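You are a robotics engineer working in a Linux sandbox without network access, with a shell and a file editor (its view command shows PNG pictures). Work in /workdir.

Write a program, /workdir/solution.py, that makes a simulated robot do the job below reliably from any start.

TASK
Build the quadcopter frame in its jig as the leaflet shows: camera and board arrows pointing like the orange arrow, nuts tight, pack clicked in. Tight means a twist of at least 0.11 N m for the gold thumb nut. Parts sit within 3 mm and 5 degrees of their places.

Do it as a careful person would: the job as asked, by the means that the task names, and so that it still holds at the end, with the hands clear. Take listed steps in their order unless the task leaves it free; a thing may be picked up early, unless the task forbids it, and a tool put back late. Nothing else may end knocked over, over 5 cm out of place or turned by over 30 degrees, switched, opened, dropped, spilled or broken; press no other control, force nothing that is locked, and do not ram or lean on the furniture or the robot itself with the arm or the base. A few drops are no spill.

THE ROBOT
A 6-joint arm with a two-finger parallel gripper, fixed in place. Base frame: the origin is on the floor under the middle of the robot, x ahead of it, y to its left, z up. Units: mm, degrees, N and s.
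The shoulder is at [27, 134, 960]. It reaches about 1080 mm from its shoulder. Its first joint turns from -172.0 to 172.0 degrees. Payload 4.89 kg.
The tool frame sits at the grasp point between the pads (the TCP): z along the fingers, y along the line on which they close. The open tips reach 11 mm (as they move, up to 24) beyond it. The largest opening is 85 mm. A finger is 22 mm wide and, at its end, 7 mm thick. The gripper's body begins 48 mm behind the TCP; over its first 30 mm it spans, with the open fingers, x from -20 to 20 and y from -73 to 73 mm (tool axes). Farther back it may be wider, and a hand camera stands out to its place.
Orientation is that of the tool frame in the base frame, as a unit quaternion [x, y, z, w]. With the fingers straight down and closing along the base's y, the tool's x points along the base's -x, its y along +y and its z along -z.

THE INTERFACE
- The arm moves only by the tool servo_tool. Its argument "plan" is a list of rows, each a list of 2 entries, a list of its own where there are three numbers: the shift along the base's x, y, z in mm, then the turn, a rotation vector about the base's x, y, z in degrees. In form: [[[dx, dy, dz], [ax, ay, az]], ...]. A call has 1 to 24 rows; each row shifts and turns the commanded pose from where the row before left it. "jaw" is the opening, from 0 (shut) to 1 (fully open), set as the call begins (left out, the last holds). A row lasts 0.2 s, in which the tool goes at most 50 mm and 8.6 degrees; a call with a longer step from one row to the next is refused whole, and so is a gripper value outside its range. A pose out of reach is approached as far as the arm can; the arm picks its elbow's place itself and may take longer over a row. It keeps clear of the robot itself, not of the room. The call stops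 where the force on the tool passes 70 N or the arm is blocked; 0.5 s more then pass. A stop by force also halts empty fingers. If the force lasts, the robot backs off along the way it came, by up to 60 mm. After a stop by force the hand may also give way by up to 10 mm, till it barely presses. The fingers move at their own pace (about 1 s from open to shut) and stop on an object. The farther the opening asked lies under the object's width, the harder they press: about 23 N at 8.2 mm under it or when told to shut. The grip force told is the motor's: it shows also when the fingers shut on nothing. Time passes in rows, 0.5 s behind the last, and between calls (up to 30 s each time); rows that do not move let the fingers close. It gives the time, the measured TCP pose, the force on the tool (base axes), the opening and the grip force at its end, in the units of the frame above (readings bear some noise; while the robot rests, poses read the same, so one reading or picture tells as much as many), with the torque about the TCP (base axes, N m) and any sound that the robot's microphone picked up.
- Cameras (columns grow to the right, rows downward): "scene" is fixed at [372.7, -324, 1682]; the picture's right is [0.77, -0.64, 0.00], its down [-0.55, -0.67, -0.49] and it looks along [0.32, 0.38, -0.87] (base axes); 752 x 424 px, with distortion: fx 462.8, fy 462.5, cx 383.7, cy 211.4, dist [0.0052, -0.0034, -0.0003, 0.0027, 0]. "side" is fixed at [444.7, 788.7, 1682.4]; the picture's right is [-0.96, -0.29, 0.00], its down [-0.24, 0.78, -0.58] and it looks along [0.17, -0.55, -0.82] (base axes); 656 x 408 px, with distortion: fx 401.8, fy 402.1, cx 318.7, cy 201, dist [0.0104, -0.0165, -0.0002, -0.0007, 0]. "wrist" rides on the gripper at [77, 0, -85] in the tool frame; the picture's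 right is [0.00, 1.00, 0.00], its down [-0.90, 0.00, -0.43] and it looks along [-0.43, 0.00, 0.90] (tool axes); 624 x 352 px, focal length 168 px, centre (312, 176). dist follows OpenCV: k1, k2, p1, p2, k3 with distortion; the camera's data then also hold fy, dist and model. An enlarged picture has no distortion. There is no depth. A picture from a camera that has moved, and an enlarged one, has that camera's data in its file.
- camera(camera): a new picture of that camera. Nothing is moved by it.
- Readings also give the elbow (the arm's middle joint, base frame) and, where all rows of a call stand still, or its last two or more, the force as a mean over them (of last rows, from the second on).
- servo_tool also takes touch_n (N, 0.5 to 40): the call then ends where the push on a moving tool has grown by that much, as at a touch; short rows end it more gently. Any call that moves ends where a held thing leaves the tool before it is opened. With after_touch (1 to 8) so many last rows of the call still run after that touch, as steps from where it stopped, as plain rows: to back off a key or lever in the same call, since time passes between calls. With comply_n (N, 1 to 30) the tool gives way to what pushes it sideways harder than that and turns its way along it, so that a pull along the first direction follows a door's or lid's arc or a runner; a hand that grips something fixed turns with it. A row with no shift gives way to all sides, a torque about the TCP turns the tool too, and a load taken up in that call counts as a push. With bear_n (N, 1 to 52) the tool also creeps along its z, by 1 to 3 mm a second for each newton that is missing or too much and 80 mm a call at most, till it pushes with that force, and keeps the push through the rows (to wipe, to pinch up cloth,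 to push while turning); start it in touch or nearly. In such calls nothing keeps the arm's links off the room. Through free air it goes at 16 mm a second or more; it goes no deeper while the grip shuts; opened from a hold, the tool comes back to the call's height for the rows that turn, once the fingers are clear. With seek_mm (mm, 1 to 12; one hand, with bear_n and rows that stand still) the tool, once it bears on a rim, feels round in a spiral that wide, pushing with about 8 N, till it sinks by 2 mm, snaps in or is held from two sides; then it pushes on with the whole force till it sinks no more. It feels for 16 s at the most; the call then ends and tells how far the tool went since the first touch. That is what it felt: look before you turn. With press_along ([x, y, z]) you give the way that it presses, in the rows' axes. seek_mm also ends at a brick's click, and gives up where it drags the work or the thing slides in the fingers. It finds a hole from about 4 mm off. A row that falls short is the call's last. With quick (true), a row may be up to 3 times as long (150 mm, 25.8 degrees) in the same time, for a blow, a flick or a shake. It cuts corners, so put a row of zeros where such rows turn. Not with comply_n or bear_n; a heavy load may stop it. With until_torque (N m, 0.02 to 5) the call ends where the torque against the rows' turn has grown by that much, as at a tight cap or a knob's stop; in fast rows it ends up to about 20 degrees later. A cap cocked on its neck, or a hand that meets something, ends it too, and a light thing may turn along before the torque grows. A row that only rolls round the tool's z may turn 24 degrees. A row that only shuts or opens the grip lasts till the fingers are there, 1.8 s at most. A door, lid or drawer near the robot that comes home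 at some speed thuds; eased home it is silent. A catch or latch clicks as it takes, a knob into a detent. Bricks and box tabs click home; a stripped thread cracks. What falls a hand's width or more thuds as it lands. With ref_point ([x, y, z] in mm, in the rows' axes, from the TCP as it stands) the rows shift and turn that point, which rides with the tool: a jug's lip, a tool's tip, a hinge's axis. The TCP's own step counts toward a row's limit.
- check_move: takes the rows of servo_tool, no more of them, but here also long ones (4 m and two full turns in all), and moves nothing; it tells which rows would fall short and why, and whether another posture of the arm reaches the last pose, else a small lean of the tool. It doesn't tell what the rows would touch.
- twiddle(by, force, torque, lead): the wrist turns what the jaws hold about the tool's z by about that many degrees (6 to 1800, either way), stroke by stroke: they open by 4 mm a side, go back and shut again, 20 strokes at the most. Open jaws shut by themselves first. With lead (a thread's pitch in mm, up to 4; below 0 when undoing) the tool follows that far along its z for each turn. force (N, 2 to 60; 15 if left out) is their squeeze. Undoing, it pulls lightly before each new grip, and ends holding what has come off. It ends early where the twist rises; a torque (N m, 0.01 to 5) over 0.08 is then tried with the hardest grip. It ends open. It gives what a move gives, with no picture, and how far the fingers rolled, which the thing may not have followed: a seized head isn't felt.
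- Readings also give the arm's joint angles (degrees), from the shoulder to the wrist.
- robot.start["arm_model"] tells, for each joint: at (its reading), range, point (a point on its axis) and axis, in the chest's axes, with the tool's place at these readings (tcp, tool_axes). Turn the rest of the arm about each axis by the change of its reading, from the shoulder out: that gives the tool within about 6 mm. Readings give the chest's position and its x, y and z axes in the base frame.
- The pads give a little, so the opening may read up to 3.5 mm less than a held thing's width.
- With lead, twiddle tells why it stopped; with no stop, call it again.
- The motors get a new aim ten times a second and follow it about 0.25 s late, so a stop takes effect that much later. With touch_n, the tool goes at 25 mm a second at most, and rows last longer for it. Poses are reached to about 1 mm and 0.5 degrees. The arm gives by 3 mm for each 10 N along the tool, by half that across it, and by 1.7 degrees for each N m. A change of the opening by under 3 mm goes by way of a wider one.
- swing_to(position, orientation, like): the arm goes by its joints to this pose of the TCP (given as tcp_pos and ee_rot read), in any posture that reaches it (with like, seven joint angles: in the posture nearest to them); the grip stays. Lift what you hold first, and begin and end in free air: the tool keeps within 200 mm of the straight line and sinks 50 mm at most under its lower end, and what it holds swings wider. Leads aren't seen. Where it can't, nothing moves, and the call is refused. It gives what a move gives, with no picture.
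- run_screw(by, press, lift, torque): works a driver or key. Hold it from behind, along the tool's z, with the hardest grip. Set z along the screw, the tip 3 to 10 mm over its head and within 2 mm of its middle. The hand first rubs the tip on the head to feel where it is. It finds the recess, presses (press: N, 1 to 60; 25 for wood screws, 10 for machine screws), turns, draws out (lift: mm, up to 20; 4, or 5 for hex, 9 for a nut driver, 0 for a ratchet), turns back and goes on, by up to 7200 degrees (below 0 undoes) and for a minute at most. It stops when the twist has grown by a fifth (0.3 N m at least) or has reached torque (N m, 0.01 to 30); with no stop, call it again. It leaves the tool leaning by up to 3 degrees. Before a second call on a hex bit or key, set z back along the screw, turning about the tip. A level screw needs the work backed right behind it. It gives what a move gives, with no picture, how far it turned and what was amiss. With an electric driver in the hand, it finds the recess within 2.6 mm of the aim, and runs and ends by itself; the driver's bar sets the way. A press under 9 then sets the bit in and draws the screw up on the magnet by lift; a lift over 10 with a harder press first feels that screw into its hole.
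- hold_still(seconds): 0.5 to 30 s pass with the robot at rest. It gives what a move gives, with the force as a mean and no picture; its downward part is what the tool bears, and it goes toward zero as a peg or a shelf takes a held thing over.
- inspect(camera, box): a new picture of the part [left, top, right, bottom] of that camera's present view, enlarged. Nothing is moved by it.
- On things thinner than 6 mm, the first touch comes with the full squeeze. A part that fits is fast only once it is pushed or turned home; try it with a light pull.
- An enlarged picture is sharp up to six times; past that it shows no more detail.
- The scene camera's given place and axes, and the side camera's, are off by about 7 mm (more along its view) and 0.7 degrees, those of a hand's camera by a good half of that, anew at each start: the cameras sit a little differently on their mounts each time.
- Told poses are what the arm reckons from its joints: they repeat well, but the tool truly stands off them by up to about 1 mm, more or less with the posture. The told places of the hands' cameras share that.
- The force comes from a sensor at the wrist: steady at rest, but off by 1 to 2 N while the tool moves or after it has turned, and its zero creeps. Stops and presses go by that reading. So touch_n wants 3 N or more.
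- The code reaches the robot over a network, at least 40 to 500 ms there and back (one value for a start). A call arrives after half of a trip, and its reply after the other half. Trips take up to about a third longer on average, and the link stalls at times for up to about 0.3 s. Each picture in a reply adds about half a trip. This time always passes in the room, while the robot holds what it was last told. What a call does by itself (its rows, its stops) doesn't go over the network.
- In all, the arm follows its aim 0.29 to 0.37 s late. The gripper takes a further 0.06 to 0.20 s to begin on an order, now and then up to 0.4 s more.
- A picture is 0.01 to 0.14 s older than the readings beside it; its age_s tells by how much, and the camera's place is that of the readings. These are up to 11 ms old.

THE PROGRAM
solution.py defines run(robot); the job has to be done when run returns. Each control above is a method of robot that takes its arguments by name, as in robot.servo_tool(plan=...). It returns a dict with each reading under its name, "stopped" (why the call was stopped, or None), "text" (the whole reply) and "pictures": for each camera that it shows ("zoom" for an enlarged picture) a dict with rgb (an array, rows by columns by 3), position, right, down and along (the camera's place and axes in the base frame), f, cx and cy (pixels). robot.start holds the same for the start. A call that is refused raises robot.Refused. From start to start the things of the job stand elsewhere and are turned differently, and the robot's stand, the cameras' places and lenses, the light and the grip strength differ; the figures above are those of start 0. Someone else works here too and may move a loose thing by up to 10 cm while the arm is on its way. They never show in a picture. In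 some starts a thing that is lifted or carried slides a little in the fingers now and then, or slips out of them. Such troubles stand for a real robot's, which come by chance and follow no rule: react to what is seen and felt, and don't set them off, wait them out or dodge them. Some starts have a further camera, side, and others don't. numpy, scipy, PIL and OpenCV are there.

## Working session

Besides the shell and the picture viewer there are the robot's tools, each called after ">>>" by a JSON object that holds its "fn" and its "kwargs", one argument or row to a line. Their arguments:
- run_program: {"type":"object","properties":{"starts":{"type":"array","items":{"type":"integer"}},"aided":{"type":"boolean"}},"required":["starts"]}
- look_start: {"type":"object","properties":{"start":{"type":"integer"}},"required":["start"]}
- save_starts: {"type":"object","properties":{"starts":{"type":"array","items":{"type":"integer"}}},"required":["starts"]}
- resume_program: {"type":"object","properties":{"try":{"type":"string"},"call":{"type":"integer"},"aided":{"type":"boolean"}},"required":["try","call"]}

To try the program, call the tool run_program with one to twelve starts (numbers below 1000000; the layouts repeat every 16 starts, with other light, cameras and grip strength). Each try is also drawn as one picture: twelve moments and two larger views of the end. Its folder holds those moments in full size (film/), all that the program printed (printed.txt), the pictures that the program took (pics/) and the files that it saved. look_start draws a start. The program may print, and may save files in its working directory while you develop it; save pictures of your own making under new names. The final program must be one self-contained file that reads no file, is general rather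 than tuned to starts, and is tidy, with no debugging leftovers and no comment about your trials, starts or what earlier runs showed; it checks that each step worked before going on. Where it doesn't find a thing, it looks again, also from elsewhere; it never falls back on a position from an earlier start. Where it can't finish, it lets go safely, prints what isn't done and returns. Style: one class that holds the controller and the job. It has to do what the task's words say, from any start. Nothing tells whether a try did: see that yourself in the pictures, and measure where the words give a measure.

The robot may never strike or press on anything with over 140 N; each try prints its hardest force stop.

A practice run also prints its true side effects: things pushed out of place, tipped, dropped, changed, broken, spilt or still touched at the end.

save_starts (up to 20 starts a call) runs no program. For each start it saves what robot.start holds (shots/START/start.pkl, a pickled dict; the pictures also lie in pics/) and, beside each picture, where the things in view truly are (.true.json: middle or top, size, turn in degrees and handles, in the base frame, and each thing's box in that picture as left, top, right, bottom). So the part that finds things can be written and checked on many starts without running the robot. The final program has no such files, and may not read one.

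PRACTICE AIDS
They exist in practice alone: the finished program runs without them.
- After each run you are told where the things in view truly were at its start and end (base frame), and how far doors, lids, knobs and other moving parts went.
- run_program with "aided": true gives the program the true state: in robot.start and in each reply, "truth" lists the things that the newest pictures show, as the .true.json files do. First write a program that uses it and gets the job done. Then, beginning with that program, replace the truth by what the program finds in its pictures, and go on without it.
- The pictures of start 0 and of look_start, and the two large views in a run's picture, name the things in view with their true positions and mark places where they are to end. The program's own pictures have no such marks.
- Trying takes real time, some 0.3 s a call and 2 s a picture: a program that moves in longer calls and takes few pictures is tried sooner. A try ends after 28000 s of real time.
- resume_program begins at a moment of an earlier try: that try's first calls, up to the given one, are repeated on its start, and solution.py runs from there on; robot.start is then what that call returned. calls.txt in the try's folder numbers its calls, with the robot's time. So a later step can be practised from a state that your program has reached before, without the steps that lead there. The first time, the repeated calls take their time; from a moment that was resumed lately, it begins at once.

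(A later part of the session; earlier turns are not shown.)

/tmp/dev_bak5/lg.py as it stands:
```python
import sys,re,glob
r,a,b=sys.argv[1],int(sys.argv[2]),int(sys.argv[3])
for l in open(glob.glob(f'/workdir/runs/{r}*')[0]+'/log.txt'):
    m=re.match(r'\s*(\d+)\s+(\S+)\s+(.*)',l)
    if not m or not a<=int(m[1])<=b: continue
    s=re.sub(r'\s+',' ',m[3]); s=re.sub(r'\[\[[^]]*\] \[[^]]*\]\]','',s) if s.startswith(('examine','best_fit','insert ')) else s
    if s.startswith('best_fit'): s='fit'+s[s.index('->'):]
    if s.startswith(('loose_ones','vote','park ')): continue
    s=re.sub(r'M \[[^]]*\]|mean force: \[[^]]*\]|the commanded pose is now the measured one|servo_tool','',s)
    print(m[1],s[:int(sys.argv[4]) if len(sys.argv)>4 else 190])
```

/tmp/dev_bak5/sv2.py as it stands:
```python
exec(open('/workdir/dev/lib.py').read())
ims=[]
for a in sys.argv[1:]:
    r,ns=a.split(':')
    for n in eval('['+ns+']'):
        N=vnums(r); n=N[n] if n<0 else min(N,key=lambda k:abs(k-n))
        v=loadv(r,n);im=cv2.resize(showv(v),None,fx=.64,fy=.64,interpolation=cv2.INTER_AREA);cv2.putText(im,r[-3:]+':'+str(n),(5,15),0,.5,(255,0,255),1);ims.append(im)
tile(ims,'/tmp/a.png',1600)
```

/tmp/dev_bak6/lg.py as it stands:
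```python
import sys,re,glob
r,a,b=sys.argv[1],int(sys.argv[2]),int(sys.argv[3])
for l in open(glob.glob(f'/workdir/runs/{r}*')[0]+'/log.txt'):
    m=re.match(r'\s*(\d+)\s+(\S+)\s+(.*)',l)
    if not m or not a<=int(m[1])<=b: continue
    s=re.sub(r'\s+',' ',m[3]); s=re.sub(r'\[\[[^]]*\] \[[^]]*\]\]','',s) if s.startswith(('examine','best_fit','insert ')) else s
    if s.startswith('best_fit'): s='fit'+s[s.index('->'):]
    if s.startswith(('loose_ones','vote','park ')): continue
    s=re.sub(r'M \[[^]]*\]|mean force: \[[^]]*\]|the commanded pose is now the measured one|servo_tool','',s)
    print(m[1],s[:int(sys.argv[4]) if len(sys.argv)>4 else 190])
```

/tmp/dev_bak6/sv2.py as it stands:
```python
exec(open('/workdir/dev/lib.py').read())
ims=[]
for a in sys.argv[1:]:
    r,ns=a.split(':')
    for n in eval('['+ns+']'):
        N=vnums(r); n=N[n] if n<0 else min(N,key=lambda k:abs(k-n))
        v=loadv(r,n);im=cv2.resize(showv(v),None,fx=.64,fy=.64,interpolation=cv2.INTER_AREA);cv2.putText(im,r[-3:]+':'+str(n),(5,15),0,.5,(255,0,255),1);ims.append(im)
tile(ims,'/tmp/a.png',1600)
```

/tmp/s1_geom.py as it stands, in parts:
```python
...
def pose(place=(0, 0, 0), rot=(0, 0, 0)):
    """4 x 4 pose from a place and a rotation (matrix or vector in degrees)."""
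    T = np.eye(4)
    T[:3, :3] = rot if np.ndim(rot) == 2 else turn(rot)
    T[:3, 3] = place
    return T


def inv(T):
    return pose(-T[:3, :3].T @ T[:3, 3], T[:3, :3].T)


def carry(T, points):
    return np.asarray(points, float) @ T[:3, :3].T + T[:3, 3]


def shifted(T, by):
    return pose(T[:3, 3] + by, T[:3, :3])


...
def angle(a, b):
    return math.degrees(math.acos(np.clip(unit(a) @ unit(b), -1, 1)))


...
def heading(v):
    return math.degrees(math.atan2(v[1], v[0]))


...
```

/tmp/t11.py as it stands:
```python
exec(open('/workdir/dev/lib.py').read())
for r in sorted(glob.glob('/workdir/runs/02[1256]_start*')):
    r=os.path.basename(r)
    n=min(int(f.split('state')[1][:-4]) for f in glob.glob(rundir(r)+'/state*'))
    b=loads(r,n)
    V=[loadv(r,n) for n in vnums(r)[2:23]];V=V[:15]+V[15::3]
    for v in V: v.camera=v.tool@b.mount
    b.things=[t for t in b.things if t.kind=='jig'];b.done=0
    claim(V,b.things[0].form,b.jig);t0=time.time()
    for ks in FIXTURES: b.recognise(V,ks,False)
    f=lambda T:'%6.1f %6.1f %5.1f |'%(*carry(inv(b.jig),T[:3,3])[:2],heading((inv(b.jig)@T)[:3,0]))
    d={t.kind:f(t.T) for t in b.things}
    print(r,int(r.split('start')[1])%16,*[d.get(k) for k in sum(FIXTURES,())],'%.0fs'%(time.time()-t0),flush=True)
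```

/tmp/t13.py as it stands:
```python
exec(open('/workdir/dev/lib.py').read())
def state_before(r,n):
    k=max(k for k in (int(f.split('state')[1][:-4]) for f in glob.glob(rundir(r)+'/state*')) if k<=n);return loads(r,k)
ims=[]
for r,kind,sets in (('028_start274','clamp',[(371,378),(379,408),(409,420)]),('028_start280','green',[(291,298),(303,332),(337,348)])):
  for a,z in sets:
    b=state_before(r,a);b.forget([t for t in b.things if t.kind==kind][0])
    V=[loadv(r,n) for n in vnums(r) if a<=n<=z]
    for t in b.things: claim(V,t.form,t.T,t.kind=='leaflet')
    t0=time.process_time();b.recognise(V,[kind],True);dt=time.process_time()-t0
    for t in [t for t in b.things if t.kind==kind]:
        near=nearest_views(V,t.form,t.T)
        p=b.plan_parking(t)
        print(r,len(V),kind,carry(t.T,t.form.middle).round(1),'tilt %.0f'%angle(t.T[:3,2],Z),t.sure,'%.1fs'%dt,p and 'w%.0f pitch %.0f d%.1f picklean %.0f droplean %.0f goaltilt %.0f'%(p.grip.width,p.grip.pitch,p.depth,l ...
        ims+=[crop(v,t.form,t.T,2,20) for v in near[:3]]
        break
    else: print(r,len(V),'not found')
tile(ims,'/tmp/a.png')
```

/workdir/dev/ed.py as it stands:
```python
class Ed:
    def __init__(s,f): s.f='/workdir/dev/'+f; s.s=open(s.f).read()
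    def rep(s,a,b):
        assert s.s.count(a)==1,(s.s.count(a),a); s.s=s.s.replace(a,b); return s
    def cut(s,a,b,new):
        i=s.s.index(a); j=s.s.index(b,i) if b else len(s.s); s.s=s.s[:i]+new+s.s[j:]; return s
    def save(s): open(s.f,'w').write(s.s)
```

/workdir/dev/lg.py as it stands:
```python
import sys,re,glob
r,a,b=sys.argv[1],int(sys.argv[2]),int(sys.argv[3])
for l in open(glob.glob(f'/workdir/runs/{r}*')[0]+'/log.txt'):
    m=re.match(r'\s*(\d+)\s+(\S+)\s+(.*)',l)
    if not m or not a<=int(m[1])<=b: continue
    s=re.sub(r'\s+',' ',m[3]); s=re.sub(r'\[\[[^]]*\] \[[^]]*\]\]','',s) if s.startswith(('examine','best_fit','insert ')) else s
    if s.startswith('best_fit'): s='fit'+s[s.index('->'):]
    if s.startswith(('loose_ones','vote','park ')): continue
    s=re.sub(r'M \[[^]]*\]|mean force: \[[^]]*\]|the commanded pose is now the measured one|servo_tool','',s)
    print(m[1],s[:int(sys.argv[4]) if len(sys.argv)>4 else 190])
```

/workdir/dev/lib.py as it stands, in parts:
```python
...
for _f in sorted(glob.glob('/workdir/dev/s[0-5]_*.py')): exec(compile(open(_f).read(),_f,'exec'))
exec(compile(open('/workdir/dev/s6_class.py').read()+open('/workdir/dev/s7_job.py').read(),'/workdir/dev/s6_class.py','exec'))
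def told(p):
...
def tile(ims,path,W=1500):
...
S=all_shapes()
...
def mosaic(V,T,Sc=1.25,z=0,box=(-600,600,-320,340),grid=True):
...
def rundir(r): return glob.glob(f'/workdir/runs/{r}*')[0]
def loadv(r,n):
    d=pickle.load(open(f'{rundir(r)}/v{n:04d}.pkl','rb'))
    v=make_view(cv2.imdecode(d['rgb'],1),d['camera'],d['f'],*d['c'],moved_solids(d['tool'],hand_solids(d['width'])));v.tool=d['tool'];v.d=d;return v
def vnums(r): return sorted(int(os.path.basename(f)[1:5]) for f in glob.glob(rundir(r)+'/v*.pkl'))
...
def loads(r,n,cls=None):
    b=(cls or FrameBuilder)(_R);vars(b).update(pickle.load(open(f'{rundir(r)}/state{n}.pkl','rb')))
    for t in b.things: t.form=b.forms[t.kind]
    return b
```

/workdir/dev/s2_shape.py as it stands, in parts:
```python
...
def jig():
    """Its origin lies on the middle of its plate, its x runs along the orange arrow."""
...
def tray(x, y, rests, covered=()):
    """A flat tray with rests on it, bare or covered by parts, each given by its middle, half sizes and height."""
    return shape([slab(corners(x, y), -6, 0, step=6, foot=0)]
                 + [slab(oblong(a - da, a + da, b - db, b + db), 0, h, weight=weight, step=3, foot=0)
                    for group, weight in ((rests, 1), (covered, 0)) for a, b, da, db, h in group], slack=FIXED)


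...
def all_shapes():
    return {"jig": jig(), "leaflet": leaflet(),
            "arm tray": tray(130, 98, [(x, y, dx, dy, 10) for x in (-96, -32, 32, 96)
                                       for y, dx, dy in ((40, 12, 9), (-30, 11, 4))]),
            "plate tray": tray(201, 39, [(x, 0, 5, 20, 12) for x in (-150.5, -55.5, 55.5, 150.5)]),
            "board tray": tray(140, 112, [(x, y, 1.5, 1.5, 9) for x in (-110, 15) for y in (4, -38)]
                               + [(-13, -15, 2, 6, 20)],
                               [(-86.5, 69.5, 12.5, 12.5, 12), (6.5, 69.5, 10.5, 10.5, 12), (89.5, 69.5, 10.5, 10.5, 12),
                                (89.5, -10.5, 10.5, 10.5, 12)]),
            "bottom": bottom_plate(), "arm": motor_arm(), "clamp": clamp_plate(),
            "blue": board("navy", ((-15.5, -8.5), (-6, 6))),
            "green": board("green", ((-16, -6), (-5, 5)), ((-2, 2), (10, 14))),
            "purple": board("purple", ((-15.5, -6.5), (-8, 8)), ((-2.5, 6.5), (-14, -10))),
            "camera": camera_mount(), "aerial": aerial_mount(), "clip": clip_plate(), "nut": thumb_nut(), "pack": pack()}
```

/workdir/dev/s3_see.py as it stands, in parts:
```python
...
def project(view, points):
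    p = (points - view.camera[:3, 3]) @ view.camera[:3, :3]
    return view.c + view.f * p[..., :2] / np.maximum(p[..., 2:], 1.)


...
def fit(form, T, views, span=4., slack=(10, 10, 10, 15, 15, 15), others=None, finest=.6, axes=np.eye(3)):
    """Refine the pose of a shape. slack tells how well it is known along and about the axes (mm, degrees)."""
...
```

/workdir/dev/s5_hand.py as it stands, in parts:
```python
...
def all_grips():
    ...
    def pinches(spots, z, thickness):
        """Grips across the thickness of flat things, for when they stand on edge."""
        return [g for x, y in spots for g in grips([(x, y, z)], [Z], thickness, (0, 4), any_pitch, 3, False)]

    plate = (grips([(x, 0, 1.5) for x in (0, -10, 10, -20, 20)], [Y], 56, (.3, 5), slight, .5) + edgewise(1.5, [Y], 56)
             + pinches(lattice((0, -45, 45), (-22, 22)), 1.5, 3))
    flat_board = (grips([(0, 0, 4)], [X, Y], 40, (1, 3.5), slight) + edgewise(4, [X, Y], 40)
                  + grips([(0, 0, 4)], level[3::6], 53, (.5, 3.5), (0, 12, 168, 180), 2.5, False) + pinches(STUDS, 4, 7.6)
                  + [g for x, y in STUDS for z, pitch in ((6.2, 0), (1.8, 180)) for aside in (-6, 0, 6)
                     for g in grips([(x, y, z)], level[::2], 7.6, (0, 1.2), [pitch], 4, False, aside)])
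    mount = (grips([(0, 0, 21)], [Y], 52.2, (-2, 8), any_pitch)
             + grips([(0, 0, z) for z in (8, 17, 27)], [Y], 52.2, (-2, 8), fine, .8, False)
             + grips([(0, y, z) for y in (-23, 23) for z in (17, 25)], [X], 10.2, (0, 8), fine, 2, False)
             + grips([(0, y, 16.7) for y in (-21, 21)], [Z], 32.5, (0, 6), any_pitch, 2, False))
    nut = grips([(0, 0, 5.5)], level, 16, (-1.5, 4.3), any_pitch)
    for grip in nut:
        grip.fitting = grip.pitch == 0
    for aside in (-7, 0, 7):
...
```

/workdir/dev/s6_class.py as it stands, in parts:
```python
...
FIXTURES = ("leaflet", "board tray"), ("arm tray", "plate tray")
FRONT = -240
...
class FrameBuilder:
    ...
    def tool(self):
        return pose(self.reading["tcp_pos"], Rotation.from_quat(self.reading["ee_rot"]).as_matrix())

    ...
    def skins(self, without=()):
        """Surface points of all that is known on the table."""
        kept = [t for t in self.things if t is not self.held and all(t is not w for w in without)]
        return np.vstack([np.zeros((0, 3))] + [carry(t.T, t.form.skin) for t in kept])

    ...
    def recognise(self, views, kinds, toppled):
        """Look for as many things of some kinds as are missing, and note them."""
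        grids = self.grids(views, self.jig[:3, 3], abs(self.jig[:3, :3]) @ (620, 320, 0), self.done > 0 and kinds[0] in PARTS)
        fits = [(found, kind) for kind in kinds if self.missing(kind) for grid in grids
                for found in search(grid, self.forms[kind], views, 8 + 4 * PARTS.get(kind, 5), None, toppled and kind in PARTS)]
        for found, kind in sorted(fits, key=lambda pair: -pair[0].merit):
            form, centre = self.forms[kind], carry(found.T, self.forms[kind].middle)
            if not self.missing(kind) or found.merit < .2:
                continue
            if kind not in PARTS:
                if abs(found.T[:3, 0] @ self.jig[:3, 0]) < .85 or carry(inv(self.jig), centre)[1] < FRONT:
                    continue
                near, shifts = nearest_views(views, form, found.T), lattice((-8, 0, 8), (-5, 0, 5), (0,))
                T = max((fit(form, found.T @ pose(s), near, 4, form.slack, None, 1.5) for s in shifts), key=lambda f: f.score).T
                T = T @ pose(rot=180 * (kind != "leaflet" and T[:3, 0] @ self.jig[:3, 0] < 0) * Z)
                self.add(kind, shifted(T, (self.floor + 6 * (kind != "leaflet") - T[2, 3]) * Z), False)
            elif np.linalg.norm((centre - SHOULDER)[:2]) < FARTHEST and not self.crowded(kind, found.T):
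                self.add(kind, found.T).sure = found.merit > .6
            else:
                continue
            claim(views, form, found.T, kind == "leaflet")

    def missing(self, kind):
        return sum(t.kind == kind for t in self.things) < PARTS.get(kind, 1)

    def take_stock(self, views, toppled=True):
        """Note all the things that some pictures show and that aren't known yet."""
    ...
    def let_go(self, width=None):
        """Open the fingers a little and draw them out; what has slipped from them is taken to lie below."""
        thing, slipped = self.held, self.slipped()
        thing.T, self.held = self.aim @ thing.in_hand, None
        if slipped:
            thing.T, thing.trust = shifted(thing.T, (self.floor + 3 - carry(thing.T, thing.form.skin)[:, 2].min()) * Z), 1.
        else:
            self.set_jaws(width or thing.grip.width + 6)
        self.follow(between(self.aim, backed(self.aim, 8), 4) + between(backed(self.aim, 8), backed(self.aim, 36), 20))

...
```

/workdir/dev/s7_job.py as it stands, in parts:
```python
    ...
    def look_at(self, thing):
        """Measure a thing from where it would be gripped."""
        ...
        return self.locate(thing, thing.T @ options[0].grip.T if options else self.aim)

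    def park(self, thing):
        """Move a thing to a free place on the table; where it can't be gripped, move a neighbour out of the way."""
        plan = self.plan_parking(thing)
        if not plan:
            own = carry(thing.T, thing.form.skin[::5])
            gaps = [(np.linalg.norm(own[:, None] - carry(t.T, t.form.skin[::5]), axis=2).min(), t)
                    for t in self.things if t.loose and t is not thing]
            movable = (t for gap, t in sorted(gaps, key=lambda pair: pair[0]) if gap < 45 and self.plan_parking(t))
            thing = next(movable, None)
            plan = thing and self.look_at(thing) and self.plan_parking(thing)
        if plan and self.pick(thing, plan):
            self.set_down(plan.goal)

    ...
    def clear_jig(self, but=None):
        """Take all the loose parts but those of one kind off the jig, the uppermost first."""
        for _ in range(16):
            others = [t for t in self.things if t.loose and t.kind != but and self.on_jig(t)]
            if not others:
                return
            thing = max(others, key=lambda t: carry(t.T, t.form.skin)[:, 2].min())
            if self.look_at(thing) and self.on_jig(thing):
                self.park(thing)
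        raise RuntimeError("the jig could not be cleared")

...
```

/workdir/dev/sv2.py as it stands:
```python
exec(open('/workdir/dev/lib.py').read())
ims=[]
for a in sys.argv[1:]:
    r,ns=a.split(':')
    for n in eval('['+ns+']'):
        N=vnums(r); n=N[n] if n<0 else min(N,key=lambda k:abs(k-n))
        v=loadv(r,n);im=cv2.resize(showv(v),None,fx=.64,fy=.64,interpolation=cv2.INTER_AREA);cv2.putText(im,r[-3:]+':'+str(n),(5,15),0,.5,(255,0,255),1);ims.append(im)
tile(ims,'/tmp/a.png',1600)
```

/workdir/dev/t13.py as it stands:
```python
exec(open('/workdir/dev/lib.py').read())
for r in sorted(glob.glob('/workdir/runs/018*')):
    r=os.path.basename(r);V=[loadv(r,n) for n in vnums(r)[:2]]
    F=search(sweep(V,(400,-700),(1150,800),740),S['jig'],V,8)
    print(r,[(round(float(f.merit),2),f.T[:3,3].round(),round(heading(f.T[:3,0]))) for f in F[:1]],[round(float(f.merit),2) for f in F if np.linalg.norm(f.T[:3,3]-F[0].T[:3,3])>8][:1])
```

```bash
cd /workdir/dev; sed -i 's/((6.2, 0), (1.8, 180))/((6.6, 0), (1.2, 180))/; s/level\[::2\], 7.6, (0, 1.2)/level[::2], 7.6, (0, 1.6)/' s5_hand.py; python /tmp/t13.py | cut -c1-170; python lg.py 028_start276 86 112 150 | head -24;  python lg.py 028_start272 495 510 170;  python lg.py 028_start273 150 170 170; python lg.py 028_start276 268 290 170
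```

```text
028_start274 4 clamp [776.8 -21.3 769.4] tilt 103 False 5.8s w3 pitch 165 d4.0 picklean 18 droplean 46 goaltilt 45
028_start274 15 clamp [775.7 -28.9 773.4] tilt 103 False 6.7s w3 pitch 150 d4.0 picklean 14 droplean 45 goaltilt 45
028_start274 6 clamp [776.4 -24.7 779.9] tilt 107 False 5.9s w3 pitch 120 d4.0 picklean 17 droplean 45 goaltilt 45
028_start280 4 green [797.   -8.2 762.6] tilt 1 False 6.2s w8 pitch 0 d0.2 picklean 1 droplean 0 goaltilt 0
028_start280 15 green [797.3  -8.2 762.6] tilt 0 False 5.9s w8 pitch 0 d0.2 picklean 0 droplean 0 goaltilt 0
028_start280 6 green [797.   -8.3 762.8] tilt 0 False 6.2s w8 pitch 0 d0.2 picklean 0 droplean 0 goaltilt 0
87 fit-> <fit 0.58 m0.58 seen1156 >
87 examine <arm [746.3 351.2 761.9] yaw -87 tilt 13>  -> True <arm [746.8 351.2 762.4] yaw -87 tilt 13>
91 fit-> <fit 0.58 m0.58 seen1178 >
91 examine <arm [859.3 434.4 766.9] yaw -172 tilt 23>  -> True <arm [859.7 434.4 767.6] yaw -172 tilt 22>
95 fit-> <fit 0.58 m0.58 seen564 >
95 examine <arm [907.5 602.7 757.1] yaw 171 tilt 0>  -> True <arm [907.6 602.6 759.1] yaw 171 tilt 0>
99 fit-> <fit 0.23 m0.00 seen994 >
99 examine <arm [898. 601.3 767.3] yaw 174 tilt 7>  -> False <arm [898. 601.3 767.3] yaw 174 tilt 7>
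99 recognised <arm [643.9 286.3 753.6] yaw 90 tilt 96>?
103 fit-> <fit 0.27 m0.27 seen821 >
103 examine <arm [643.9 286.3 753.6] yaw 90 tilt 96>  -> False <arm [643.9 286.3 753.6] yaw 90 tilt 96>
103 recognised <arm [627.8 31.4 746.2] yaw 85 tilt 100>?
107 fit-> <fit 0.28 m0.00 seen810 >
107 examine <arm [627.8 31.4 746.2] yaw 85 tilt 100>  -> False <arm [627.8 31.4 746.2] yaw 85 tilt 100>
107 recognised <arm [635. 160.1 762. ] yaw 85 tilt 101>?
111 fit-> <fit 0.18 m0.00 seen807 >
111 examine <arm [635. 160.1 762. ] yaw 85 tilt 101>  -> False <arm [635. 160.1 762. ] yaw 85 tilt 101>
495 see_held -> <..> [[ 0.83 0.04 18.33] [127. 127.1 0.8]]
495 line up [[-0.05 0.33 1.02] [-0.1 0.1 -0.1]]
496 inserted -0.35
496 insert  10 -> True
500 in place <fit 0.75 m0.00 seen965 [[745.49 149.87 791.74] [ 0.1 0.2 89.8]]> [[-0.08 0.18 -0.39] [0.1 0.1 0.2]]
500 fit_part clip [[ 0. 0. 36.] [0. 0. 0.]] 10 -> None
500 CHECKPOINT 500 done 12 cpu 82
504 fit-> <fit 0.77 m0.77 seen298 >
504 examine <nut [599.3 70.3 757.1] yaw 150 tilt 0>  -> True <nut [597.8 71.5 751.2] yaw -147 tilt 0>
507 *  {'touch_n': 7} z781.50 F [-0.5 0.1 0.6]  w 29.60 | stopped in row 5: TOUCH
508 pick <nut [597.8 71.5 751.2] yaw -147 tilt 0> <plan w16 at[ 0. 0. 30.] pitch0 d4.3 gap7 c0.0> -> False
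508 Traceback (most recent call last):
150 see_held -> <..> [[37.69 -0.16 24.95] [ 0.1 179.7 -0. ]]
150 line up [[-0.19 0.17 0.24] [-0. -0.3 0.1]]
151 inserted -0.23
151 insert  33 -> True
155 in place <fit 0.58 m0.00 seen464 [[743.45 -0.02 759.9 ] [ 0. -0.2 -43.6]]> [[-0.78 -1.93 0.61] [ 0. -0.2 1.1]]
155 fit_part arm [[0. 0. 3.] [ 0. 0. 45.]] 33 -> None
155 CHECKPOINT 155 done 2 cpu 30
159 fit-> <fit 0.53 m0.53 seen1121 >
159 examine <arm [585.8 287.7 759.5] yaw 90 tilt 0>  -> True <arm [584.6 286.4 762.1] yaw 90 tilt 1>
164 pick <arm [584.6 286.4 762.1] yaw 90 tilt 1> <plan w15.6 at[37. 0. 27.] pitch0 d2.2 gap7 c0.6> -> False
164 Traceback (most recent call last):
268 *  {'touch_n': 3.5} z784.90 F [-0.1 -0.2 -0.4]  w 32.30 | stopped in row 3: TOUCH
270 set_down [[735.5 359.53 739. ] [ -0.1 0.1 -90.3]] -> None
271 *  {} z834.30 F [-1.3 -2. -1.2]  w 84.80 |  / heard: thud
274 fit-> <fit 0.55 m0.55 seen850 >
278 fit-> <fit 0.61 m0.61 seen940 >
278 examine <arm [735.2 291.7 770.2] yaw -90 tilt 0>  -> True <arm [737.9 327.7 751.9] yaw -119 tilt 94>
278 plan_parking <arm [737.9 327.7 751.9] yaw -119 tilt 94> -> <plan w28.6 at[110. 19. 29.] pitch52.5 d2.8 gap7 c4.6>
282 *  {'touch_n': 7} z780.10 F [ 0. -0.3 -0.8]  w 42.20 | stopped in row 6: TOUCH
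283 pick <arm [737.9 327.7 751.9] yaw -119 tilt 94> <plan w28.6 at[110. 19. 29.] pitch52.5 d2.8 gap7 c4.6> -> False
283 Traceback (most recent call last):
```

```bash
cd /workdir/dev; python lg.py 028_start276 250 272 170; python sv2.py 028_start272:502,504 028_start273:157,159 028_start276:260,266,274,278
```

```text
250 see_held -> <..> [[38.32 0.16 24.93] [ 0.1 179.7 -0.1]]
250 line up [[-0.11 0.49 -0.09] [-0.1 0. 0.1]]
251 *  {'touch_n': 5.0} z782.80 F [0.2 1. 0.6]  w 16.00 | stopped in row 21: TOUCH
251 inserted 1.07
251 insert  33 -> True
255 in place <fit 0.54 m0.00 seen429 [[844.61 99.8 759.95] [ 0.3 1.3 -45.4]]> [[-0.62 0.75 2.84] [-0.1 1.1 -0.1]]
255 fit_part arm [[0. 0. 3.] [ 0. 0. 45.]] 33 -> None
255 CHECKPOINT 255 done 2 cpu 58
259 fit-> <fit 0.56 m0.56 seen1119 >
259 examine <arm [859.7 434.4 767.6] yaw -172 tilt 22>  -> True <arm [859.2 434.2 767.1] yaw -172 tilt 22>
259 plan_parking <arm [859.2 434.2 767.1] yaw -172 tilt 22> -> <plan w28.6 at[110. 3. 38.] pitch7.5 d6.0 gap7 c1.2>
266 see_held -> <..> [[ -1.19 110.23 33.01] [-123. 123.8 -8.1]]
266 pick <arm [859.2 434.2 767.1] yaw -172 tilt 22> <plan w28.6 at[110. 3. 38.] pitch7.5 d6.0 gap7 c1.2> -> True
268 *  {'touch_n': 3.5} z784.90 F [-0.1 -0.2 -0.4]  w 32.30 | stopped in row 3: TOUCH
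270 set_down [[735.5 359.53 739. ] [ -0.1 0.1 -90.3]] -> None
271 *  {} z834.30 F [-1.3 -2. -1.2]  w 84.80 |  / heard: thud
```

View /tmp/a.png

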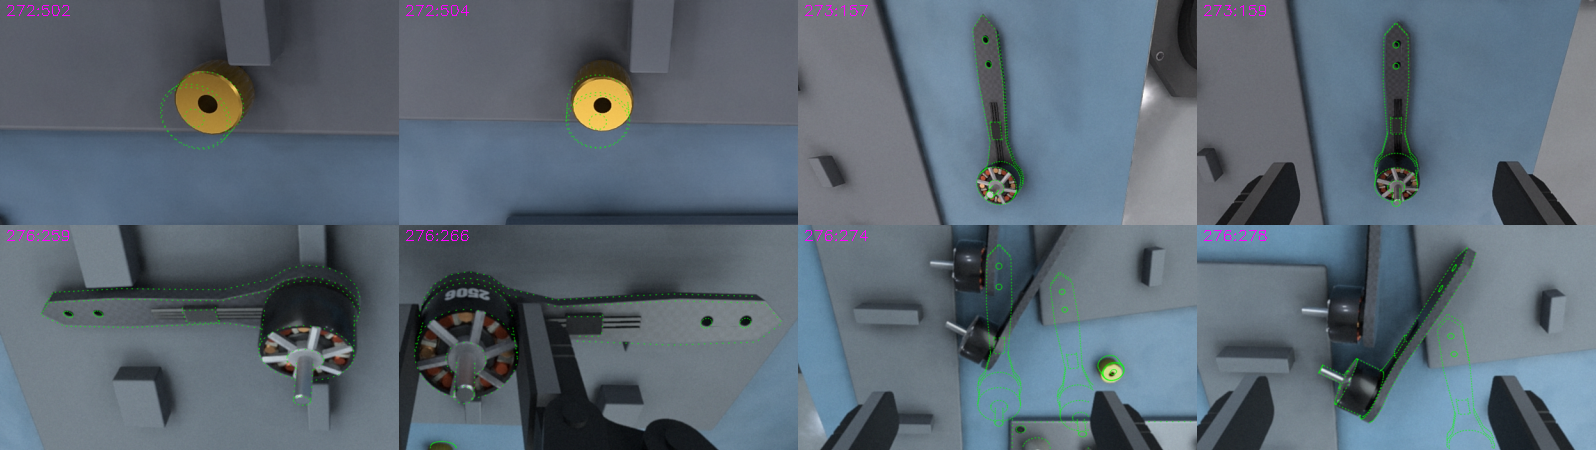

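```bash
cd /workdir/dev; cat > /tmp/t15.py <<'E'
exec(open('/workdir/dev/lib.py').read())
import re
for r in sorted(glob.glob('/workdir/runs/028_start*')):
    r=os.path.basename(r)
    n=min(int(f.split('state')[1][:-4]) for f in glob.glob(rundir(r)+'/state*'))
    b=loads(r,n)
    f=lambda T:'%6.1f %6.1f %5.1f |'%(*carry(inv(b.jig),T[:3,3])[:2],heading((inv(b.jig)@T)[:3,0]))
    d={t.kind:f(t.T) for t in b.things}
    print(r,int(r.split('start')[1])%16,*[d.get(k) for k in sum(FIXTURES,())])
H={}
for r in sorted(glob.glob('/workdir/runs/02[12568]_start*')):
    for l in open(r+'/log.txt'):
        m=re.match(r'\s*(\d+)\s+\S+\s+best_fit <(\w+) .*-> <fit (\S+) m(\S+) seen\S+ \[\[(.*?)\] \[(.*?)\]\]',l)
        if not m or float(m[4])<.38: continue
        T=pose(np.array(m[5].split(),float),np.array(m[6].split(),float))
        H.setdefault(m[2],[]).append(carry(T,S[m[2]].skin)[:,2].min()-740)
for k,v in H.items(): print(k,np.histogram(v,[-4,-2,-1,0,1,2,3,4,5,6,7,8,10,99])[0])
r='028_start272';b=loads(r,min(int(f.split('state')[1][:-4]) for f in glob.glob(rundir(r)+'/state*')))
V=[loadv(r,n) for n in vnums(r)[2:17]]
for v in V: v.camera=v.tool@b.mount
im=mosaic(V,b.jig,1.5,0,(-500,500,-330,-80),1)
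for t in b.things:
    if t.kind=='plate tray':
        for p in carry(inv(b.jig)@t.T,t.form.edges[:,:3]): cv2.circle(im,(int((p[0]+500)*1.5),int((-80-p[1])*1.5)),1,(0,255,0))
tile([im],'/tmp/a.png')
E
python /tmp/t15.py
```

```text
028_start272 0   -0.1  156.2   0.1 |  289.6    3.4   0.1 | -288.7   31.5   4.6 | -356.7  -37.5   4.6 |
028_start273 1  -15.9  170.7  -0.6 |  289.2    1.3  -0.2 | -289.2    0.8  -0.1 |   23.7 -184.5   4.0 |
028_start274 2   41.1  183.6   6.2 |  289.3    1.8  -0.1 | -288.8    0.2  -0.1 |   57.3 -194.0   2.4 |
028_start276 4  -63.5  185.4  -0.7 |  288.8    3.4   0.0 | -336.7   -1.8   8.7 |  -56.9 -182.4  -1.3 |
028_start278 6   19.6  207.1   8.7 |  289.2    3.9   0.0 | -336.2  -17.8   2.2 |  -39.7 -188.2   2.5 |
028_start280 8  -37.3  197.7  -9.1 |  289.5    3.5   0.1 | -316.4   -1.1   8.0 |   40.8 -183.6   0.8 |
028_start281 9   25.5  203.2  11.2 |  290.2    4.9   0.0 | -296.4  -14.6  -0.2 |   -8.0 -196.7  -0.1 |
028_start282 10  -81.3  165.7  -3.1 |  271.7    8.0   6.3 | -296.8   33.8   2.3 |    0.2 -181.1   0.6 |
aerial [ 0  0 21 24  1  0  0  0  8  8  1  0  0]
camera [ 0  2 32 17  7  0  0  2  9  3  1  0  0]
arm [  3  22 156  82   8   1   6  10  83  43   5   0  17]
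bottom [ 0  5 22  3  0  0  1  2 20 10  0  0 26]
clamp [ 0  0  1  0  0  0  0  0  1  1  0  0 41]
blue [ 0  0  1  4 10  0  0  0  4  4  0  0 47]
green [ 0  0  3  1  0  0  0  1  9 19  1  0 81]
purple [ 0  0  1  0  0  0  0  0  2 11  1  0 36]
clip [ 0  2 31  8  0  0  0  2  7  5  1  0  7]
nut [  1   4  54 107  19   0   0   0  12  60  20   0   0]
pack [ 1  6 14  3  0  0  0  1  7  0  0  0  0]
```

View /tmp/a.png

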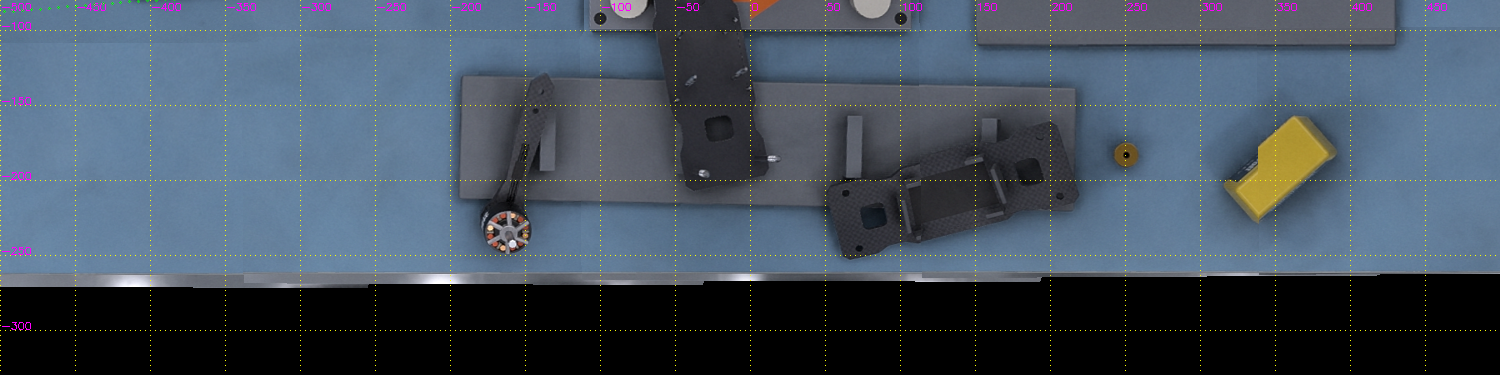

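```bash
cd /workdir/dev; cat > /tmp/t16.py <<'E'
exec(open('/workdir/dev/lib.py').read())
dims={'plate tray':(201,39),'arm tray':(130,98),'board tray':(140,112)}
for r in ['028_start273','028_start274','028_start276','028_start278','028_start280','028_start281','028_start282','025_start229','025_start251','022_start221','025_start255']:
    b=loads(r,min(int(f.split('state')[1][:-4]) for f in glob.glob(rundir(r)+'/state*')))
    V=[loadv(r,n) for n in vnums(r)[2:17]]
    for v in V: v.camera=v.tool@b.mount
    out=[]
    for k,(hx,hy) in dims.items():
        T=[t for t in b.things if t.kind==k][0].T
        res=[]
        for ax,s in ((0,-1),(0,1),(1,-1),(1,1)):
            h,o=((hx,hy),(hy,hx))[ax];d=np.arange(-14,14,.5);along=np.arange(-o+5,o-5,3.)
            prof=np.zeros(len(d)-2)
            for v in V:
                P=np.zeros((len(along),len(d),3));P[...,ax]=s*(h+d)[None];P[...,1-ax]=along[:,None]
                W=carry(T,P);q=project(v,W)
                facing=(v.camera[:3,3]-W[len(along)//2,0])@T[:3,ax]*s<0
                ok=((q>2)&(q<v.size-2)).all((1,2))
                if not facing or not ok.any(): continue
                im=np.log(cv2.remap(v.rgb,(q-.5).astype(np.float32),None,cv2.INTER_CUBIC).astype(float)+30)
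                prof+=np.minimum(np.linalg.norm(im[ok,2:]-im[ok,:-2],axis=2),.2).sum(0)
            res.append(h+d[1+prof.argmax()] if prof.any() else np.nan)
        out.append('%s %.1f x %.1f (%s)'%(k[:5],(res[0]+res[1])/2,(res[2]+res[3])/2,' '.join('%.0f'%x for x in res)))
    print(r,*out,sep=' | ')
E
python /tmp/t16.py
```

```text
028_start273 | plate 203.8 x 40.8 (204 203 42 40) | arm t 129.5 x nan (131 128 nan 100) | board 138.8 x nan (138 140 nan 112)
028_start274 | plate 205.0 x 40.5 (205 205 39 42) | arm t 129.0 x nan (130 128 nan 100) | board 138.5 x nan (138 139 nan 112)
028_start276 | plate 203.8 x 42.2 (204 204 46 39) | arm t 128.5 x nan (130 128 nan 99) | board 139.2 x nan (138 140 nan 112)
028_start278 | plate 206.2 x 40.8 (204 208 40 42) | arm t 129.0 x nan (130 128 nan 98) | board 138.8 x nan (138 139 nan 111)
028_start280 | plate nan x 41.8 (204 nan 42 42) | arm t 128.8 x 98.8 (130 128 98 100) | board 138.5 x nan (138 138 nan 111)
028_start281 | plate 203.2 x nan (202 204 43 nan) | arm t 128.8 x nan (130 128 nan 98) | board 139.2 x nan (140 139 nan 110)
028_start282 | plate 203.8 x 42.0 (204 204 42 42) | arm t 129.0 x 99.0 (130 128 100 98) | board 139.0 x 111.8 (140 138 112 112)
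025_start229 | plate 203.8 x 40.8 (204 204 43 38) | arm t 128.8 x 98.5 (130 128 98 99) | board 138.8 x nan (139 138 nan 111)
025_start251 | plate 208.8 x 41.0 (204 214 43 39) | arm t 128.8 x nan (130 128 nan 99) | board 138.8 x nan (140 138 nan 111)
022_start221 | plate 196.8 x 41.8 (188 205 41 42) | arm t 129.0 x 99.0 (130 128 98 100) | board 138.8 x nan (138 140 nan 112)
025_start255 | plate nan x nan (192 nan 42 nan) | arm t 129.0 x nan (130 128 nan 99) | board 138.5 x nan (139 138 nan 110)
```

```bash
cd /workdir/dev; python - <<'E'
from ed import Ed
e=Ed('s2_shape.py')
e.rep("tray(130, 98,","tray(129, 99,").rep("tray(201, 39,","tray(204, 41.3,").rep("tray(140, 112,","tray(139, 111.5,").save()
e=Ed('s6_class.py')
e.rep('''                if abs(found.T[:3, 0] @ self.jig[:3, 0]) < .85 or carry(inv(self.jig), centre)[1] < FRONT:
                    continue
''','''                gap = np.linalg.norm(self.skins([t for t in self.things if t.loose]) - centre, axis=1).min()
                if gap < 25 or abs(found.T[:3, 0] @ self.jig[:3, 0]) < .85 or carry(inv(self.jig), centre)[1] < FRONT:
                    continue
''')
e.rep('''            thing.T, thing.trust = shifted(thing.T, (self.floor + 3 - carry(thing.T, thing.form.skin)[:, 2].min()) * Z), 1.
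''','''            thing.T = shifted(thing.T, (self.floor + 3 - carry(thing.T, thing.form.skin)[:, 2].min()) * Z)
            thing.sure, thing.trust = False, 1.
''')
e.save()
e=Ed('s7_job.py')
e.rep('''    def park(self''','''    def find_strays(self):
        """Find out where the things that slipped from the fingers have come to rest."""
        for thing in [t for t in self.things if not t.sure]:
            self.look_at(thing)
            for pictures in (self.circle_jig, self.survey):
                if self.missing(thing.kind):
                    self.take_stock(pictures())

    def park(self''')
e.rep('''        for _ in range(16):
            others =''','''        for _ in range(16):
            self.find_strays()
            others =''')
e.save()
E
sed -i 's/02\[1256\]/02[12568]/' /tmp/t11.py; python /tmp/t11.py | sort -k2 -n | awk '{print $1,$2,$7,$8,$9,"|",$11,$12,$13,"|",$15,$16,$17}'
cat > /tmp/t17.py <<'E'
exec(open('/workdir/dev/lib.py').read())
import re
for r in sorted(glob.glob('/workdir/runs/02[12568]_start*')):
    r=os.path.basename(r);ns=vnums(r)
    for l in open(rundir(r)+'/log.txt'):
        m=re.match(r'\s*(\d+)\s+\S+\s+best_fit <(\w+) .*-> <fit (\S+) m(\S+) seen\S+ \[\[(.*?)\] \[(.*?)\]\]',l)
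        if not m or float(m[4])<.38: continue
        T=pose(np.array(m[5].split(),float),np.array(m[6].split(),float));form=S[m[2]]
        low=carry(T,form.skin)[:,2].min()-740
        if 1.7<low<4.6 or low<-1.7:
            V=[loadv(r,k) for k in [k for k in ns if k<=int(m[1])][-2:]]
            eye=np.mean([v.camera[:3,3] for v in V],0);d=carry(T,form.middle)-eye
            out=[]
            for lev in (0,6):
                f=fit(form,shifted(T,d/d[2]*(lev-low)),V,1.5,form.slack)
                out.append('%d: %.2f low %.1f'%(lev,f.score,carry(f.T,form.skin)[:,2].min()-740))
            print(r,m[1],m[2],'score %.2f low %.1f tilt %.0f'%(fit(form,T,V,1,form.slack).score,low,angle(T[:3,2],Z)),*out,sep=' | ')
E
python /tmp/t17.py
```

```text
026_start256 0 289.6 2.1 0.1 | -288.8 32.7 4.5 | 10.2 -175.3 -1.5
028_start272 0 290.0 2.6 0.1 | -289.5 31.4 4.6 | 11.3 -175.3 -1.3
022_start209 1 289.7 2.0 -0.0 | -290.0 -0.2 -0.0 | 24.0 -184.8 3.3
026_start257 1 290.0 2.9 0.1 | -289.8 -1.0 0.1 | 24.7 -184.8 3.6
028_start273 1 290.2 0.9 -0.1 | -290.1 0.9 -0.1 | 23.7 -184.9 3.1
022_start210 2 289.9 2.0 0.1 | -289.8 0.2 -0.0 | 57.5 -192.0 2.5
026_start258 2 290.4 1.8 0.0 | -290.1 0.7 -0.1 | 57.4 -192.2 2.4
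028_start274 2 290.2 1.4 -0.0 | -289.8 0.5 -0.0 | 57.3 -192.2 2.5
021_start211 3 290.0 3.9 0.2 | -289.5 -2.1 -0.0 | 21.2 -193.6 0.5
022_start227 3 290.2 2.2 0.1 | -290.0 0.5 -0.0 | 20.1 -193.0 0.2
025_start243 3 289.6 2.4 0.1 | -289.6 0.0 0.0 | 19.9 -193.1 0.4
021_start212 4 290.1 2.4 0.0 | -337.7 -0.0 8.5 | -57.0 -183.6 -1.7
026_start260 4 290.0 2.5 0.0 | -337.8 -0.6 8.4 | -57.1 -184.1 -1.6
028_start276 4 289.6 3.0 0.1 | -337.5 -1.6 8.6 | -56.8 -184.3 -1.4
025_start229 5 290.5 2.8 0.1 | -312.6 -1.5 5.9 | -1.1 -184.9 0.4
021_start214 6 290.3 3.4 0.1 | -337.1 -18.5 2.3 | -40.2 -187.2 2.5
026_start262 6 290.1 4.0 0.1 | -336.6 -18.6 2.3 | -39.1 -187.2 2.5
028_start278 6 289.7 3.3 0.1 | -336.7 -18.0 2.2 | -39.9 -186.9 2.4
021_start215 7 289.8 3.2 0.0 | -294.5 -16.4 -1.8 | 0.1 -181.3 0.2
025_start231 7 290.5 3.2 0.0 | -294.0 -16.8 -1.7 | 0.7 -181.3 0.3
022_start216 8 289.7 2.3 0.1 | -317.3 0.0 8.1 | 40.3 -183.5 1.5
026_start264 8 289.8 2.1 0.0 | -317.3 -0.2 8.2 | 40.7 -183.7 1.6
028_start280 8 289.9 2.8 0.1 | -317.1 -0.8 8.2 | 40.9 -183.5 1.7
021_start217 9 289.9 2.0 0.0 | -297.5 -12.5 -0.4 | -9.0 -195.6 -0.4
026_start265 9 290.0 2.7 0.0 | -297.1 -13.4 -0.3 | -8.5 -195.6 -0.2
028_start281 9 289.8 4.5 0.1 | -297.1 -14.4 -0.2 | -7.9 -195.5 -0.0
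022_start218 10 270.6 8.5 6.2 | -298.1 32.7 2.4 | -0.0 -181.3 -0.0
026_start266 10 270.8 8.3 6.3 | -297.6 32.2 2.5 | 0.3 -181.4 0.1
028_start282 10 270.9 7.7 6.3 | -297.5 33.6 2.3 | -0.0 -181.3 -0.2
021_start219 11 293.7 2.8 0.0 | -278.0 -16.7 0.9 | 8.6 -190.6 0.3
022_start235 11 293.4 1.4 0.0 | -277.9 -15.7 0.7 | 8.0 -190.6 0.1
025_start251 11 294.0 1.2 -0.0 | -278.1 -15.5 0.8 | 8.3 -190.7 0.0
022_start221 13 279.9 -6.7 0.3 | -309.0 10.0 -9.2 | 13.8 -186.4 -1.1
021_start14 14 290.2 2.1 0.1 | -323.9 26.4 -6.5 | -34.3 -177.2 0.7
021_start223 15 290.2 2.4 0.1 | -290.3 -0.2 0.0 | 29.9 -197.4 0.7
022_start239 15 290.3 2.1 0.0 | -290.1 -0.2 0.0 | 29.9 -199.3 1.3
025_start239 15 290.0 1.8 0.1 | -290.3 0.1 0.0 | 29.7 -199.4 1.2
025_start255 15 289.8 2.5 0.1 | -289.8 -0.3 0.0 | 30.0 -199.1 1.3
021_start14 | 448 | pack | score 0.72 low -1.8 tilt 3 | 0: 0.72 low -1.8 | 6: 0.30 low 3.0
021_start215 | 227 | arm | score 0.62 low -2.3 tilt 95 | 0: 0.60 low -1.7 | 6: 0.57 low -0.2
021_start215 | 241 | arm | score 0.57 low -2.6 tilt 99 | 0: 0.56 low -2.0 | 6: 0.49 low -2.1
021_start219 | 63 | arm | score 0.63 low 1.9 tilt 9 | 0: 0.63 low 1.8 | 6: 0.63 low 1.8
021_start219 | 162 | arm | score 0.59 low 2.1 tilt 9 | 0: 0.59 low 2.1 | 6: 0.59 low 2.1
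021_start219 | 348 | camera | score 0.69 low 4.6 tilt 33 | 0: 0.69 low 4.6 | 6: 0.69 low 4.6
021_start219 | 491 | pack | score 0.56 low -2.5 tilt 6 | 0: 0.55 low -2.5 | 6: 0.56 low 0.3
021_start223 | 79 | camera | score 0.69 low 2.0 tilt 6 | 0: 0.69 low 2.0 | 6: 0.69 low 2.0
021_start223 | 141 | camera | score 0.67 low 1.8 tilt 5 | 0: 0.67 low 1.8 | 6: 0.67 low 1.9
022_start209 | 63 | arm | score 0.65 low 4.2 tilt 29 | 0: 0.65 low 4.2 | 6: 0.65 low 4.2
022_start221 | 129 | bottom | score 0.71 low -1.9 tilt 7 | 0: 0.71 low -2.0 | 6: 0.71 low -1.6
022_start235 | 59 | arm | score 0.56 low 1.9 tilt 9 | 0: 0.56 low 1.9 | 6: 0.56 low 2.0
022_start235 | 178 | arm | score 0.56 low 1.9 tilt 9 | 0: 0.56 low 1.9 | 6: 0.56 low 1.9
022_start239 | 83 | camera | score 0.68 low 1.9 tilt 5 | 0: 0.68 low 1.9 | 6: 0.68 low 1.9
025_start239 | 83 | camera | score 0.66 low 1.7 tilt 6 | 0: 0.66 low 1.7 | 6: 0.66 low 1.7
025_start251 | 55 | arm | score 0.61 low 3.3 tilt 9 | 0: 0.61 low 3.3 | 6: 0.61 low 3.3
025_start251 | 151 | arm | score 0.65 low 3.4 tilt 9 | 0: 0.65 low 3.4 | 6: 0.65 low 3.4
025_start251 | 357 | nut | score 0.63 low 1.7 tilt 0 | 0: 0.64 low 1.5 | 6: 0.64 low 1.5
025_start251 | 417 | nut | score 0.71 low 1.7 tilt 0 | 0: 0.70 low 1.8 | 6: 0.70 low 1.8
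025_start255 | 126 | camera | score 0.68 low 1.7 tilt 6 | 0: 0.68 low 1.7 | 6: 0.68 low 1.7
026_start257 | 71 | arm | score 0.66 low 3.9 tilt 29 | 0: 0.67 low 3.9 | 6: 0.66 low 3.9
026_start257 | 211 | arm | score 0.57 low 3.5 tilt 28 | 0: 0.57 low 3.5 | 6: 0.57 low 3.5
028_start272 | 120 | bottom | score 0.69 low 4.2 tilt 8 | 0: 0.69 low 4.2 | 6: 0.69 low 4.2
028_start272 | 124 | bottom | score 0.70 low 3.9 tilt 8 | 0: 0.70 low 3.9 | 6: 0.70 low 3.9
028_start273 | 75 | arm | score 0.57 low 3.5 tilt 28 | 0: 0.55 low 2.6 | 6: 0.57 low 3.5
028_start274 | 284 | arm | score 0.57 low 4.6 tilt 93 | 0: 0.33 low 1.9 | 6: 0.57 low 4.6
028_start274 | 288 | arm | score 0.64 low 4.3 tilt 93 | 0: 0.52 low 3.9 | 6: 0.64 low 4.3
028_start276 | 55 | nut | score 0.50 low -2.9 tilt 88 | 0: 0.50 low -2.9 | 6: 0.27 low 4.7
028_start276 | 160 | arm | score 0.61 low 3.5 tilt 1 | 0: 0.61 low 3.6 | 6: 0.61 low 3.6
028_start276 | 239 | arm | score 0.58 low -2.1 tilt 1 | 0: 0.58 low -2.0 | 6: 0.42 low -2.3
028_start276 | 259 | arm | score 0.56 low 4.5 tilt 22 | 0: 0.36 low 0.2 | 6: 0.56 low 4.4
028_start276 | 274 | arm | score 0.55 low -1.8 tilt 94 | 0: 0.55 low -1.8 | 6: 0.36 low 3.4
028_start276 | 278 | arm | score 0.61 low -1.9 tilt 94 | 0: 0.61 low -1.8 | 6: 0.32 low 3.9
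028_start281 | 115 | arm | score 0.58 low 4.4 tilt 1 | 0: 0.58 low 4.6 | 6: 0.58 low 4.6
028_start281 | 249 | arm | score 0.52 low -1.9 tilt 14 | 0: 0.52 low -1.8 | 6: 0.44 low 0.1
028_start281 | 859 | pack | score 0.77 low -1.8 tilt 1 | 0: 0.77 low -1.8 | 6: 0.37 low 3.2
```

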